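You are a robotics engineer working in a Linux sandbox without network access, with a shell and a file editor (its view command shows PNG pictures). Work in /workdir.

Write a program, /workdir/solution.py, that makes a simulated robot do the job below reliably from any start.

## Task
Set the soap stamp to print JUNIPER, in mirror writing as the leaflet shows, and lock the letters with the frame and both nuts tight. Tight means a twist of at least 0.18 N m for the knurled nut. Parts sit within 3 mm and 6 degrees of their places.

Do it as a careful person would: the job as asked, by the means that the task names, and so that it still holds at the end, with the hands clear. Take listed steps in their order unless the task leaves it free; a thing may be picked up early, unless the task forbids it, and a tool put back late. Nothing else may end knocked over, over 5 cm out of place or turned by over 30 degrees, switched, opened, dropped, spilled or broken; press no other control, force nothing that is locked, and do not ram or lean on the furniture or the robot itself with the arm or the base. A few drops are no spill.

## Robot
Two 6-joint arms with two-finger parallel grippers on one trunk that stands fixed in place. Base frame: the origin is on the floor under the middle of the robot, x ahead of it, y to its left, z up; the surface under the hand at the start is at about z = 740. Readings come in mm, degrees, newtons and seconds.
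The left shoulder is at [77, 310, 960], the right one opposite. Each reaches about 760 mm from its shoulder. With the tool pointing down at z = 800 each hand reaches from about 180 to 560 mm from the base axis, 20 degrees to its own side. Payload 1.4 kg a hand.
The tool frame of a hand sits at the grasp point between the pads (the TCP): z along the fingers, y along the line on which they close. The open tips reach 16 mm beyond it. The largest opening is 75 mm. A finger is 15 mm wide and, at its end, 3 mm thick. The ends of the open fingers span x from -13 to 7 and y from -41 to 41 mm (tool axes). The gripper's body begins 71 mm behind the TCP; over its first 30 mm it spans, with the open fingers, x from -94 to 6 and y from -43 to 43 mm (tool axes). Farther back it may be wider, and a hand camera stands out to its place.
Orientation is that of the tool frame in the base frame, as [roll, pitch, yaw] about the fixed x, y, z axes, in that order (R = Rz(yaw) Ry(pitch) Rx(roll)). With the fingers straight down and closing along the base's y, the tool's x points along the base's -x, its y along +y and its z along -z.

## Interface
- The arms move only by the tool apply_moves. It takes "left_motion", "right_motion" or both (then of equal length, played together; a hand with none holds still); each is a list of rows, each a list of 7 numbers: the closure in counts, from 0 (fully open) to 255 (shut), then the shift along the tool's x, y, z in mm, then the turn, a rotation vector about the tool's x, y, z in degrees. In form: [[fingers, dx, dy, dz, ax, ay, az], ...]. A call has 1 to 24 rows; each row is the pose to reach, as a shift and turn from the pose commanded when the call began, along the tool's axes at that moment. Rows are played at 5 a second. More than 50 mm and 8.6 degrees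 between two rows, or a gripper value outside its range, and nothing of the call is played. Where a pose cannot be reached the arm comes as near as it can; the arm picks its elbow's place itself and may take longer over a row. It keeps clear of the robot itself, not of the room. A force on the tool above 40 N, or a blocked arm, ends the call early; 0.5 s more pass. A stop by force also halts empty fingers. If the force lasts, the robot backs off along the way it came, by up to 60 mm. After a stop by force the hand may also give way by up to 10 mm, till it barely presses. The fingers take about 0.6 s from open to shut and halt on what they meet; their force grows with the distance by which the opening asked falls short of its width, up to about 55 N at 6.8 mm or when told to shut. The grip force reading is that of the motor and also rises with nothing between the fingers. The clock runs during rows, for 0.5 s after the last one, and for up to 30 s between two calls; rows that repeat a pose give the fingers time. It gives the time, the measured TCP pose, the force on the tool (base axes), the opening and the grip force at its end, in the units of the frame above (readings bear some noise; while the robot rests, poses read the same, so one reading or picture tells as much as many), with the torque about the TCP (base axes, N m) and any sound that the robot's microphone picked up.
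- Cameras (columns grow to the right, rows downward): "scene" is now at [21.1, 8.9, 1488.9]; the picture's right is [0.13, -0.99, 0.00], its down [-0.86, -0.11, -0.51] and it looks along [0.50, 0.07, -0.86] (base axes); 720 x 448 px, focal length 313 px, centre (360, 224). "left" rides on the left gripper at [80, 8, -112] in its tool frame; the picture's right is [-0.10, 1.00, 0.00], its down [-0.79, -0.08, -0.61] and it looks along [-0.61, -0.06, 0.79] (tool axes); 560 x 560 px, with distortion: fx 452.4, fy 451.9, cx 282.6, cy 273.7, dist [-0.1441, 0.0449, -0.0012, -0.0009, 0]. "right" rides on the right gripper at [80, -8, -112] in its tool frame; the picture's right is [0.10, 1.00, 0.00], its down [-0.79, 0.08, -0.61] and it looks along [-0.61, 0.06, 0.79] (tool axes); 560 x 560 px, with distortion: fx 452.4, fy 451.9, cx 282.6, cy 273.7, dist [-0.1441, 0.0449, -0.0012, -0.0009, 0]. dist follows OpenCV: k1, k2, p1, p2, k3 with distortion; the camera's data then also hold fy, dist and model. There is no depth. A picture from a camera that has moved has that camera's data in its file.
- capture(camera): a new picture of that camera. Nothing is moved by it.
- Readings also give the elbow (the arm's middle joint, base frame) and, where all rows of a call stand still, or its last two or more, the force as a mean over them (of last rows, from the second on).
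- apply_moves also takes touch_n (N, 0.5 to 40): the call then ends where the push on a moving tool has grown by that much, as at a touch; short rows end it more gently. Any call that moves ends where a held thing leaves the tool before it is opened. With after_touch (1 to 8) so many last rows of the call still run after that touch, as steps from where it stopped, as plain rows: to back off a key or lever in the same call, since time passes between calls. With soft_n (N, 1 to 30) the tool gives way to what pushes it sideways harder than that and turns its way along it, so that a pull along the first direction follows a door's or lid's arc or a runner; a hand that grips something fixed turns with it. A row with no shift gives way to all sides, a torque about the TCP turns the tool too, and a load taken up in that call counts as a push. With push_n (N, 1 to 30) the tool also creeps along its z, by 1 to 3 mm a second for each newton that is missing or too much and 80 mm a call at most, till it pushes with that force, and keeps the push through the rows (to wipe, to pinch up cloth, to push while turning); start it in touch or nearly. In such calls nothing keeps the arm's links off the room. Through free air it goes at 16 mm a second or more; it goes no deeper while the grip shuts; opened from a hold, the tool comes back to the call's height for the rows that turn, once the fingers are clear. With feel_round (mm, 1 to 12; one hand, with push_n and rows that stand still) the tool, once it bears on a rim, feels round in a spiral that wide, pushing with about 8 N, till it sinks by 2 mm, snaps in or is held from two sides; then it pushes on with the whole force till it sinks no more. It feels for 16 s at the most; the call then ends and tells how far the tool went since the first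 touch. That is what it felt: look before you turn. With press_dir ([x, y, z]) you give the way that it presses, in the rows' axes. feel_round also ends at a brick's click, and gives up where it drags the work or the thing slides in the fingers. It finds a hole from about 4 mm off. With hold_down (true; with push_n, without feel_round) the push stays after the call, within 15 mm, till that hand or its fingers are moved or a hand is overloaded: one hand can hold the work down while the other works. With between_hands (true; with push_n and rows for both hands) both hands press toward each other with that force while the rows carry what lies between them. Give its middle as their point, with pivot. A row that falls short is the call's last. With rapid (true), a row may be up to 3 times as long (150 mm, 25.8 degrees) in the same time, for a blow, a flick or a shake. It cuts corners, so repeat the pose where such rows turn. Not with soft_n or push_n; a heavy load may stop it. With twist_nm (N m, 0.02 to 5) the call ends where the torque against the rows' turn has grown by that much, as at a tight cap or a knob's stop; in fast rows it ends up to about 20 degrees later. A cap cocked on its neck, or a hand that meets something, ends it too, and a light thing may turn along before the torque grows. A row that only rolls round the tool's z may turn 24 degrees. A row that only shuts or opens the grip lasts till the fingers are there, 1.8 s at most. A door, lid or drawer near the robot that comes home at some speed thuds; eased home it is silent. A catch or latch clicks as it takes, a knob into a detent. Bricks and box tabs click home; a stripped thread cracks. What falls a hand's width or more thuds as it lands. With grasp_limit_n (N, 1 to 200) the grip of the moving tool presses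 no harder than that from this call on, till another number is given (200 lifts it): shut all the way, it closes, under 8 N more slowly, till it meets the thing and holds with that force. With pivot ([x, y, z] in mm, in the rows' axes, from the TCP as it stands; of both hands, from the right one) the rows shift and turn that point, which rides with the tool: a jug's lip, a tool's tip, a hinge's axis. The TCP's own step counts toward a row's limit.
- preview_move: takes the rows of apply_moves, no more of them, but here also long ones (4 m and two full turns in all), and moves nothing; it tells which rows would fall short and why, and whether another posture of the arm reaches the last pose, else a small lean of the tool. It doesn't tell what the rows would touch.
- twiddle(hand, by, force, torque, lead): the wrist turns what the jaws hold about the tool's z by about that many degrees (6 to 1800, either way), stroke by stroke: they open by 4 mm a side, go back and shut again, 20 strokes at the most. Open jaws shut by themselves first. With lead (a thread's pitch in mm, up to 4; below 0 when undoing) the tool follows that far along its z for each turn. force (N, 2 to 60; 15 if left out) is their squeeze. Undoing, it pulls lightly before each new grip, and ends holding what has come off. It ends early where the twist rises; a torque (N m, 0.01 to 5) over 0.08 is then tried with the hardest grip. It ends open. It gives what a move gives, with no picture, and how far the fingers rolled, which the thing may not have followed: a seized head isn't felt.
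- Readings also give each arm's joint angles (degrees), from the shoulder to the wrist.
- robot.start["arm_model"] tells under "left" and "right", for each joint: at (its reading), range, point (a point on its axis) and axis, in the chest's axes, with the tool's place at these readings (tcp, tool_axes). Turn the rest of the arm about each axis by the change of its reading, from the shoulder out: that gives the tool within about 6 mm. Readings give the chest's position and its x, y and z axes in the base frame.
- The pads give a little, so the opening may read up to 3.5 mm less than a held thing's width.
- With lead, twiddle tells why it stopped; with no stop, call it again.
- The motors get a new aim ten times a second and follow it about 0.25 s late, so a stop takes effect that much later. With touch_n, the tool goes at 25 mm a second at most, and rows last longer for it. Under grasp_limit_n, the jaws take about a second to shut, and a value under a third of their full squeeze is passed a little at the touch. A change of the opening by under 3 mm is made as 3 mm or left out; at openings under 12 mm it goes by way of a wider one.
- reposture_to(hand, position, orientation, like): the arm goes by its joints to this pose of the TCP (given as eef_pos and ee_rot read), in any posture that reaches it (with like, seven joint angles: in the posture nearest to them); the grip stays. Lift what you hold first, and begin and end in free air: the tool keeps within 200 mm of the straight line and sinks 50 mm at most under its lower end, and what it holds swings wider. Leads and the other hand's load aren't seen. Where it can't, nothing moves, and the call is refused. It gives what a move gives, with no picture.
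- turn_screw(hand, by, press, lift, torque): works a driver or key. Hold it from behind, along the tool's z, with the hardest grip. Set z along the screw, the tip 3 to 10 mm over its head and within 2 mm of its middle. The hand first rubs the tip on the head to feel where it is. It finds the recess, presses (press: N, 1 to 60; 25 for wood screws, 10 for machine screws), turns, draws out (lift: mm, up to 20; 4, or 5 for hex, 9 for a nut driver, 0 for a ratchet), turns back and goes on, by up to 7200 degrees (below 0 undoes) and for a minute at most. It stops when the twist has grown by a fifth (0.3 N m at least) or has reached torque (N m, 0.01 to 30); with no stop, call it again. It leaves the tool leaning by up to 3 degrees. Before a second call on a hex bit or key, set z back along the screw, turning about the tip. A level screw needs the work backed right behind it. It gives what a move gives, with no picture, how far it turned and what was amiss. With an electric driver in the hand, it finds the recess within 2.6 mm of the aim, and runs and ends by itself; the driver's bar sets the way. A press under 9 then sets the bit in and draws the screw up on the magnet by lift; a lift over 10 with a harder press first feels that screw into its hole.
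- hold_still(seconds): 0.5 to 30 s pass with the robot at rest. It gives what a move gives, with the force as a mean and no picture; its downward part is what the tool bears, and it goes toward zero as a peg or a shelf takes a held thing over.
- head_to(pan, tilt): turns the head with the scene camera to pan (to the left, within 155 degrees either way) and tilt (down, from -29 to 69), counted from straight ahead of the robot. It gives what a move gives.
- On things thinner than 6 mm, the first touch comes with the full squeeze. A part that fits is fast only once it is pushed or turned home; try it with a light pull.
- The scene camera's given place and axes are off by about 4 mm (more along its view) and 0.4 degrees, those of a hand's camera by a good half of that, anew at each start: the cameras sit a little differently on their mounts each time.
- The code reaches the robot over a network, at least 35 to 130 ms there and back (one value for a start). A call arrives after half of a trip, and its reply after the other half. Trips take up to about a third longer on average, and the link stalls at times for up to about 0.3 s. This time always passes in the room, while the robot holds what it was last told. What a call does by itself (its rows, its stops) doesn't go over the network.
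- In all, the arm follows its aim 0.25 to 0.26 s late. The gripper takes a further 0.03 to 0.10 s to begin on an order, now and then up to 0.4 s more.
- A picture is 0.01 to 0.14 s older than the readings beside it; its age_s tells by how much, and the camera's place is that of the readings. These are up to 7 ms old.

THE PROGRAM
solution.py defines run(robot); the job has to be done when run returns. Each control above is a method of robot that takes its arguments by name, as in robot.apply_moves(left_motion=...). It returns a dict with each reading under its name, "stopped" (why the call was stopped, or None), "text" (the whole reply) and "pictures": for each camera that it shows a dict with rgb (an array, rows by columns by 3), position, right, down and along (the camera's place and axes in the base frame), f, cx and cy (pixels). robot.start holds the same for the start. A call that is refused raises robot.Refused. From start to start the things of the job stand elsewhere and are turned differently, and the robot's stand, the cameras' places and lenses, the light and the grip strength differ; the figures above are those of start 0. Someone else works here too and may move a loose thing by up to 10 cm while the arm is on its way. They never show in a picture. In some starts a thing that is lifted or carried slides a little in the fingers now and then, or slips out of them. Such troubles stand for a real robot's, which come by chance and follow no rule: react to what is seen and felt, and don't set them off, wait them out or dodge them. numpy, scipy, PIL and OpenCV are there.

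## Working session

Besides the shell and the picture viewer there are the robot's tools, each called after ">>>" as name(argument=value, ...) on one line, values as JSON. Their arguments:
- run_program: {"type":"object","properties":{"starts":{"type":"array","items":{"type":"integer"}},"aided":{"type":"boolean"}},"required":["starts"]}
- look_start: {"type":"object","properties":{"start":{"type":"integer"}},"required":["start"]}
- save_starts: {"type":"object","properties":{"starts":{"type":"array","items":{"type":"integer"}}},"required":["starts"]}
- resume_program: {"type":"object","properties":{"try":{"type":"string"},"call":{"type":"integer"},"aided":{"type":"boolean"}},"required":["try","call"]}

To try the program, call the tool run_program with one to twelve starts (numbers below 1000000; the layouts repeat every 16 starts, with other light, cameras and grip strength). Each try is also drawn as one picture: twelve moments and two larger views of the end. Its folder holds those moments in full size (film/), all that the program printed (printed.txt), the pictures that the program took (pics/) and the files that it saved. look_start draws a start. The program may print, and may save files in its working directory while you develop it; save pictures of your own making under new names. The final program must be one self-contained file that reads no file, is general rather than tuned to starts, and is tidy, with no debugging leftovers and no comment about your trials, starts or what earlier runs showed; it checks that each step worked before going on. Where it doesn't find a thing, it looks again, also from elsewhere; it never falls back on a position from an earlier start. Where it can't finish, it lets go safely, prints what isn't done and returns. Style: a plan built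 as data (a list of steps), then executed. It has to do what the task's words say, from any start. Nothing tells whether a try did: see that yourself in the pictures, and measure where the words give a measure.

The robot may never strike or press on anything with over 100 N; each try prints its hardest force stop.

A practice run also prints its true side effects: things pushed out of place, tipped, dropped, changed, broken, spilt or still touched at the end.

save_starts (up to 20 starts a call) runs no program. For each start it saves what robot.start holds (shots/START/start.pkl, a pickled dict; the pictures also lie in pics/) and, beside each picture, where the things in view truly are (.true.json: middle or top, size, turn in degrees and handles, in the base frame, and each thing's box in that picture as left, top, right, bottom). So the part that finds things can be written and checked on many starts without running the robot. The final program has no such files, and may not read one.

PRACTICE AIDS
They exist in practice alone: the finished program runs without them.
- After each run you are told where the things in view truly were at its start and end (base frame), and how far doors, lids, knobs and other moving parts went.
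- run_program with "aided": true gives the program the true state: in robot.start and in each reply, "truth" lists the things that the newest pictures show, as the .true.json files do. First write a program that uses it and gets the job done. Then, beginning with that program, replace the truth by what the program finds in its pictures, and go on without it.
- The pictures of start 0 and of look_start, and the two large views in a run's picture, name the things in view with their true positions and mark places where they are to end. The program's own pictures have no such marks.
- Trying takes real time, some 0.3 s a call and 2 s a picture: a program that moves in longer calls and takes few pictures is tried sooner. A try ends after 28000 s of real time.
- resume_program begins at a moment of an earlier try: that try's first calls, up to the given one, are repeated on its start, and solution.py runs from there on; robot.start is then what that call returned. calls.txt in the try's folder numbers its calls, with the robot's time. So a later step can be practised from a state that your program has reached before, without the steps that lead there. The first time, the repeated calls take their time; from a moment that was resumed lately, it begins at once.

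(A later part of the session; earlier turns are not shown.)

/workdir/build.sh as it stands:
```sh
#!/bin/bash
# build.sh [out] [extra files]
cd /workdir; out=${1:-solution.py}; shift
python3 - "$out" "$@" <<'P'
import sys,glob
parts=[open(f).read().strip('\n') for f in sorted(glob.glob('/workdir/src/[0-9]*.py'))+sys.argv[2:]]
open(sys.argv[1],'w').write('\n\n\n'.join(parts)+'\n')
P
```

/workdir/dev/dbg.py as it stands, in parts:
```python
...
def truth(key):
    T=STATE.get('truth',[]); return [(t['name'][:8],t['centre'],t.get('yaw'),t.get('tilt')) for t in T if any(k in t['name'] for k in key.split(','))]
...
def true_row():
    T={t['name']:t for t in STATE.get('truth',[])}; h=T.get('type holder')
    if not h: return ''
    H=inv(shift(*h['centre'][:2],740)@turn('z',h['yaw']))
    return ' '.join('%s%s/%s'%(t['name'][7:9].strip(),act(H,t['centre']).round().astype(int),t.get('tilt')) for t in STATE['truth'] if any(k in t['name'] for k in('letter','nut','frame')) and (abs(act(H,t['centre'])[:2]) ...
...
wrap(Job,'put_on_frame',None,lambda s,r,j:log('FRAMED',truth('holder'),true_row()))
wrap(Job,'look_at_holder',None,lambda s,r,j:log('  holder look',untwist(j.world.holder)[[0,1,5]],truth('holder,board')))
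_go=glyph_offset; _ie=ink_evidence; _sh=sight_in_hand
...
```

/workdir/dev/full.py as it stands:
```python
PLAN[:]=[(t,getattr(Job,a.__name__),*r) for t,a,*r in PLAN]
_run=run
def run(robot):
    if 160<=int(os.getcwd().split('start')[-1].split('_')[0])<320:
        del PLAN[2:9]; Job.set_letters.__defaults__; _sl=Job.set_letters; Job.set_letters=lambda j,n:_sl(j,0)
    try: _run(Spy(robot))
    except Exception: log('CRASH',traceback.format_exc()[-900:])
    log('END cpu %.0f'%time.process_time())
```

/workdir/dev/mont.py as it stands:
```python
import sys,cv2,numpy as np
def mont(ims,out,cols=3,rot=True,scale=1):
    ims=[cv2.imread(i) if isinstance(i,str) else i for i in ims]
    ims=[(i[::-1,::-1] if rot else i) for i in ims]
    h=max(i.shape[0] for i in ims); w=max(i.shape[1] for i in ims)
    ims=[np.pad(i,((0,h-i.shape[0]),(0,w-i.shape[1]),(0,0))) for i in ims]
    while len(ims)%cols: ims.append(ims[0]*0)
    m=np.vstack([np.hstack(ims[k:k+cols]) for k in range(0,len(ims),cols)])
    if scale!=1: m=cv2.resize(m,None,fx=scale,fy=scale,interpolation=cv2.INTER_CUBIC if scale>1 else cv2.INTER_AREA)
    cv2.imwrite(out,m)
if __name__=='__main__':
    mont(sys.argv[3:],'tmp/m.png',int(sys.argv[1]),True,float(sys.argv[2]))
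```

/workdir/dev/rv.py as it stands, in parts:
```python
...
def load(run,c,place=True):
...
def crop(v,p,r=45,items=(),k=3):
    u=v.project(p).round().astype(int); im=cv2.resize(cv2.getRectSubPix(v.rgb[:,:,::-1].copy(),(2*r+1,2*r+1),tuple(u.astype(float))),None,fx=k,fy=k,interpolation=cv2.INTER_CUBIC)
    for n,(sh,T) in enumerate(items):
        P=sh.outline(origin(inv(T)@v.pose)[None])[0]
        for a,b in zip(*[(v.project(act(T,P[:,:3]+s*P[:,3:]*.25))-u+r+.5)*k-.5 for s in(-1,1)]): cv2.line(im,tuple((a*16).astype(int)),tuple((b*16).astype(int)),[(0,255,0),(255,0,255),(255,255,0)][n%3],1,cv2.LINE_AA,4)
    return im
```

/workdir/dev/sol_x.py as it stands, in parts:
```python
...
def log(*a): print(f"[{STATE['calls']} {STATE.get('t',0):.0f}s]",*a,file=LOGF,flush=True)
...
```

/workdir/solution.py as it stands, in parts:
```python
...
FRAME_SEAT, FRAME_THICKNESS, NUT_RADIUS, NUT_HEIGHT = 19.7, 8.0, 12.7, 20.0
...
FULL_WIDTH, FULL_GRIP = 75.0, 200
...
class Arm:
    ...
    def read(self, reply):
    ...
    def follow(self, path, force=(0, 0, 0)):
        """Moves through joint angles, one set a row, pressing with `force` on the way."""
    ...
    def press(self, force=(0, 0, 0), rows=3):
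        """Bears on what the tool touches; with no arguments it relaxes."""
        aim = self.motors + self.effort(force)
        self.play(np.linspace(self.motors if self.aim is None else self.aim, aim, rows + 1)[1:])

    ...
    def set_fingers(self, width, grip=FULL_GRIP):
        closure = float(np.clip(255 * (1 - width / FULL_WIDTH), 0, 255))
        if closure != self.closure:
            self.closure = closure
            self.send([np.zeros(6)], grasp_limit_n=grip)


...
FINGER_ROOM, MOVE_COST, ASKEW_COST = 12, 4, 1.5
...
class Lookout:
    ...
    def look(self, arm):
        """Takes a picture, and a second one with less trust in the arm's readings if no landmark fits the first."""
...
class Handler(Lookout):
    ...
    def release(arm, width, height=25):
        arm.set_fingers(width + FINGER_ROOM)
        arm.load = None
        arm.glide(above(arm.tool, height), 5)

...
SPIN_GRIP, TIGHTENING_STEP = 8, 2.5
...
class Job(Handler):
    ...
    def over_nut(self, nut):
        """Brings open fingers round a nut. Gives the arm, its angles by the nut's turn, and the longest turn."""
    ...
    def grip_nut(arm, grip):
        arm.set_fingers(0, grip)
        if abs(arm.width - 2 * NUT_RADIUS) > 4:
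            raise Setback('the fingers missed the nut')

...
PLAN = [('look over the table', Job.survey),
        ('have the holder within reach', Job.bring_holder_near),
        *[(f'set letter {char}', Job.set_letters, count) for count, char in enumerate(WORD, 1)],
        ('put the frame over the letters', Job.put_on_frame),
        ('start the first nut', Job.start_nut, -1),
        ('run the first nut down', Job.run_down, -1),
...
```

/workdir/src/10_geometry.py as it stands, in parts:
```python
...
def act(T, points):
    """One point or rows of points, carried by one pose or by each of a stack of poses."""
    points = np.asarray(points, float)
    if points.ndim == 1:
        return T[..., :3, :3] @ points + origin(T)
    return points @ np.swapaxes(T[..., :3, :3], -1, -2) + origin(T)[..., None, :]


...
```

```bash
cd /workdir && cat > dev/last.py <<'E'
import glob,cv2,sys,numpy as np
ims=[]
for r in sorted(glob.glob(f'/workdir/runs/{sys.argv[1]}_*')):
    f=sorted([x for x in glob.glob(r+'/pics/*.png') if 'scene' not in x],key=lambda x:int(x.split('/')[-1].split('_')[0]))[-1]
    im=cv2.resize(cv2.imread(f)[:470],None,fx=.75,fy=.75,interpolation=cv2.INTER_AREA); cv2.putText(im,r.split('start')[1],(4,18),0,.6,(0,255,255),2); ims.append(im)
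while len(ims)%4: ims.append(ims[0]*0)
cv2.imwrite('/workdir/tmp/m.png',np.vstack([np.hstack(ims[k:k+4]) for k in range(0,len(ims),4)]))
E
python3 dev/last.py 034; ls runs/034_start70004/pics/*.png | sed 's/.*\///' | sort -n | tail -16 | tr '\n' ' '; tail -3 runs/034_start70004/calls.txt
```

```text
612_left.png 633_left.png 642_left.png 645_left.png 647_left.png 656_left.png 663_scene.png 666_left.png 668_left.png 673_left.png 675_left.png 685_left.png 688_left.png 690_left.png 702_left.png 705_left.png 652 1497.9 s apply_moves
653 1498.0 s capture
654 1503.8 s apply_moves
```

View /workdir/tmp/m.png

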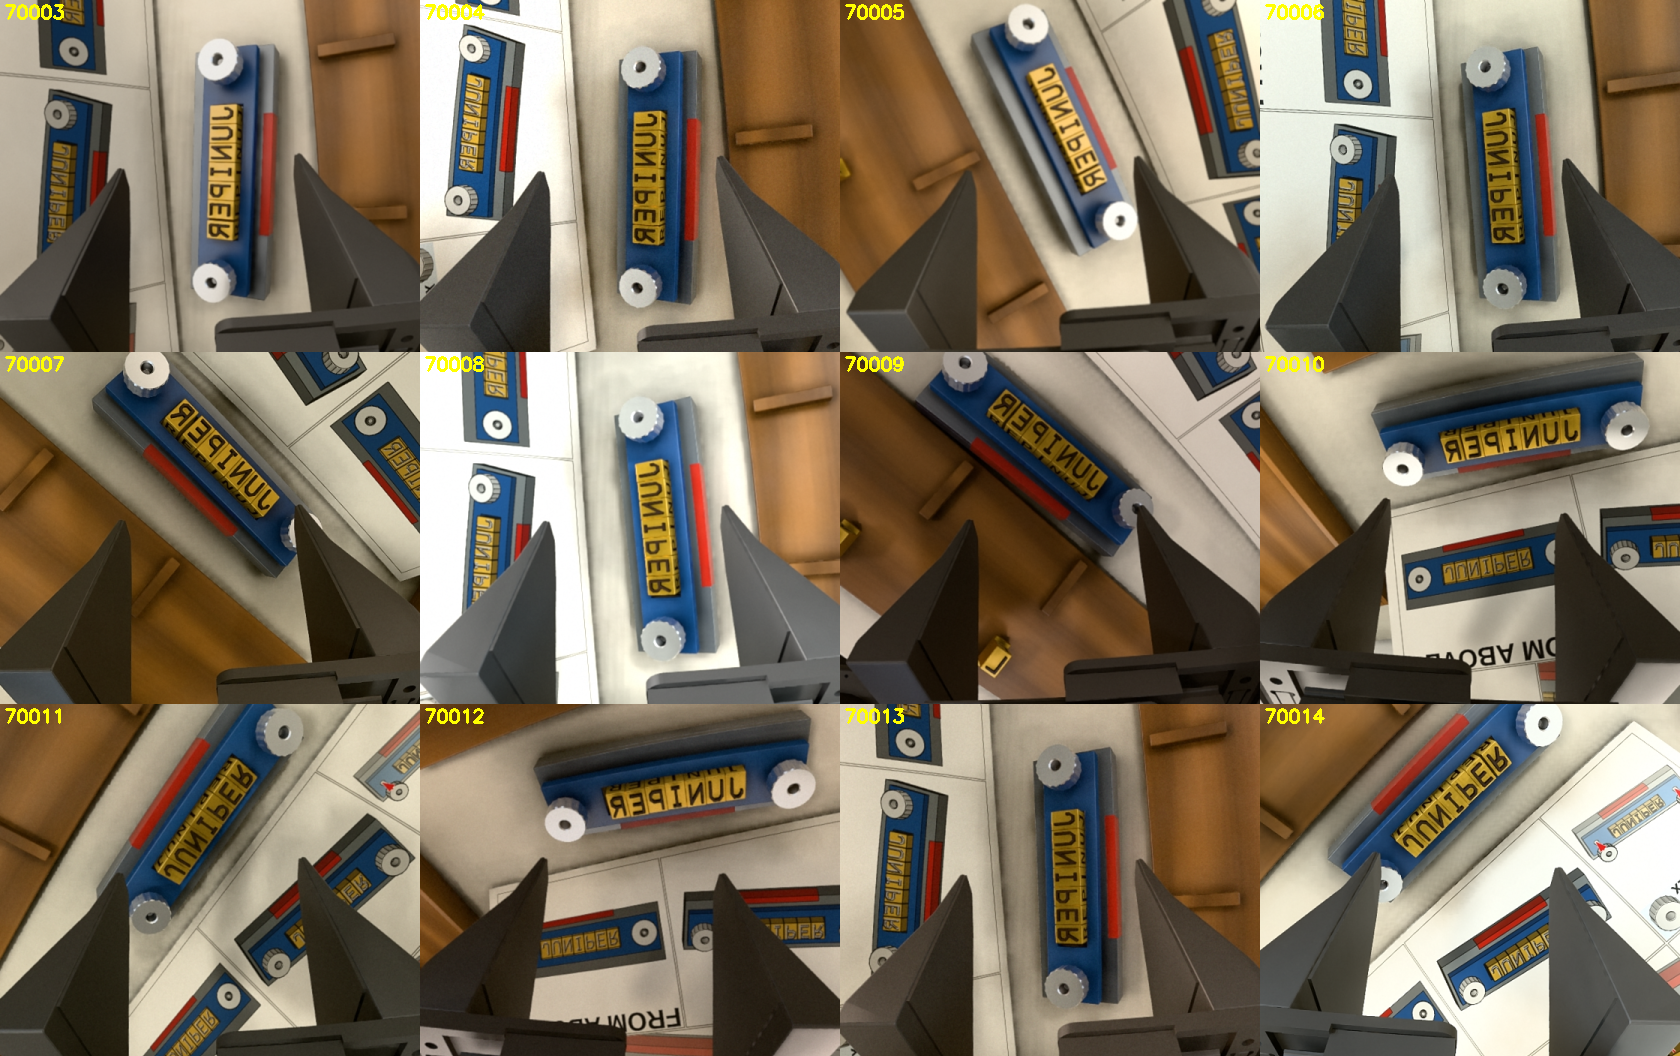

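```bash
cd /workdir && python3 - <<'E'
import cv2,numpy as np
r='runs/034_start70004/pics/'
cv2.imwrite('tmp/m.png',np.hstack([cv2.imread(r+f+'_left.png') for f in ('645','647','656')]))
E
cd dev; cat > t_sym.py <<'E'
from rv import *
import re
rows=[]
for st in (425,436,438,439,434,443):
    R=f'033_start{st}'; c=[int(l[1:].split()[0]) for l in open(f'/workdir/runs/{R}/log.txt') if 'holder look' in l or 'pick frame' in l and 0]
    pf=[int(l[1:].split()[0]) for l in open(f'/workdir/runs/{R}/log.txt') if 'pick frame' in l][0]; c=max(x for x in c if x<=pf)
    w,v,d=load(R,c); im=crop(v,act(w.holder,(0,0,26)),85,k=3); T={t['name'][7]:t['yaw'] for t in d['truth'] if 'letter' in t['name']}
    cv2.putText(im,f"{st} j{T['j']:.0f} n{T['n']:.0f} i{T['i']:.0f}",(4,20),0,.7,(0,255,255),2); rows.append(im)
cv2.imwrite('../tmp/m2.png',np.vstack([np.hstack(rows[:3]),np.hstack(rows[3:])]))
E
python3 t_sym.py
```

```text
(no output)
```

View /workdir/tmp/m.png

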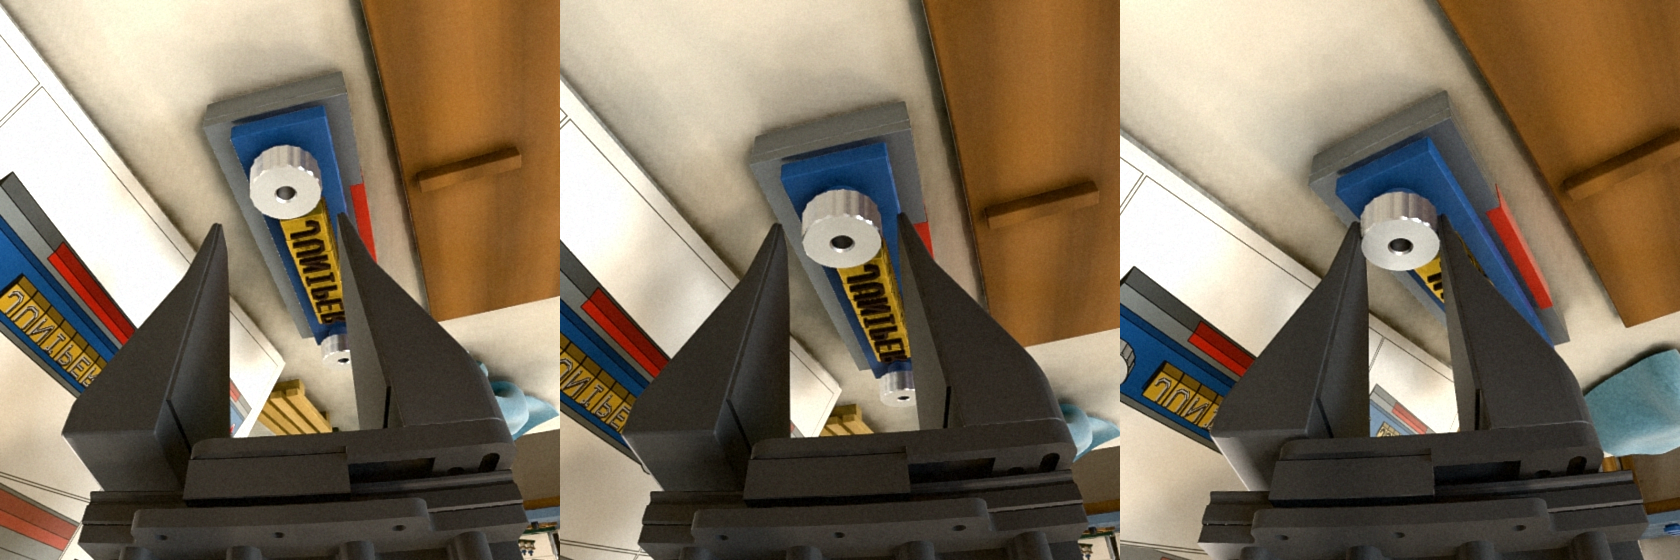

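View /workdir/tmp/m2.png

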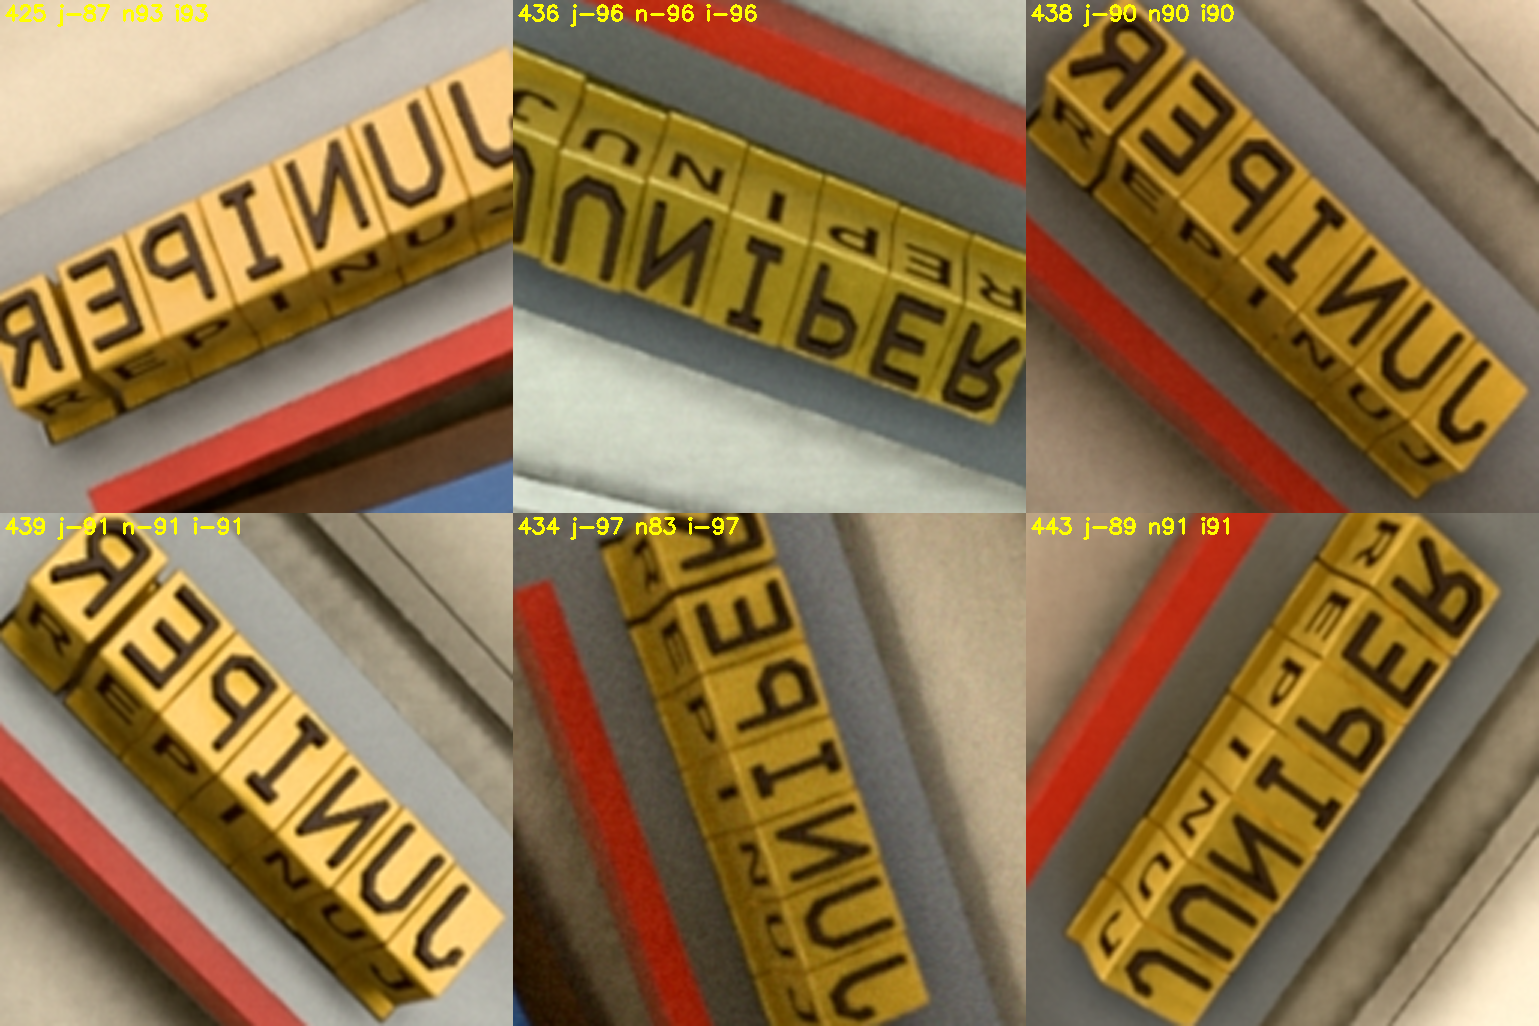

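```bash
cd /workdir && cat > dev/meas.py <<'E'
def _stroke(job,arm,turned,n):
    job.grip_nut(arm,FULL_GRIP); out=[]
    for a in np.arange(1,n+1)*TIGHTENING_STEP:
        arm.follow([turned(a)],(0,0,-1.5)); out.append(round(100*arm.moment[2]))
    arm.press(); arm.set_fingers(2*NUT_RADIUS+FINGER_ROOM); return out
def _yaws(job,arm): job.look(arm); return [(t[1][1],t[2]) for t in truth('nut')]
def measure(job):
    log('DONE',true_row())
    for end in (1,-1):
        arm,turned,span=job.over_nut(job.nuts[end]); y=_yaws(job,arm)
        log('MEAS loaded',end,arm.side,_stroke(job,arm,turned,6),y,_yaws(job,arm)); job.release(arm,2*NUT_RADIUS)
    for end in (-1,1):
        arm,turned,span=job.over_nut(job.nuts[end])
        for _ in range(math.ceil(250/span)):
            arm.follow([turned(a) for a in np.arange(0,span+1,7.5)]); job.grip_nut(arm,FULL_GRIP)
            arm.follow([turned(a) for a in np.arange(span,-1,-3.75)]); arm.press(); arm.set_fingers(2*NUT_RADIUS+FINGER_ROOM)
        y=_yaws(job,arm)
        log('MEAS free',end,arm.side,_stroke(job,arm,turned,12),y,_yaws(job,arm)); job.release(arm,2*NUT_RADIUS)
PLAN.append(('measure',measure))
E
./build.sh solution.py dev/dbg.py dev/full.py dev/meas.py; python3 -c "import ast;ast.parse(open('solution.py').read())"
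```

```text
(no output)
```

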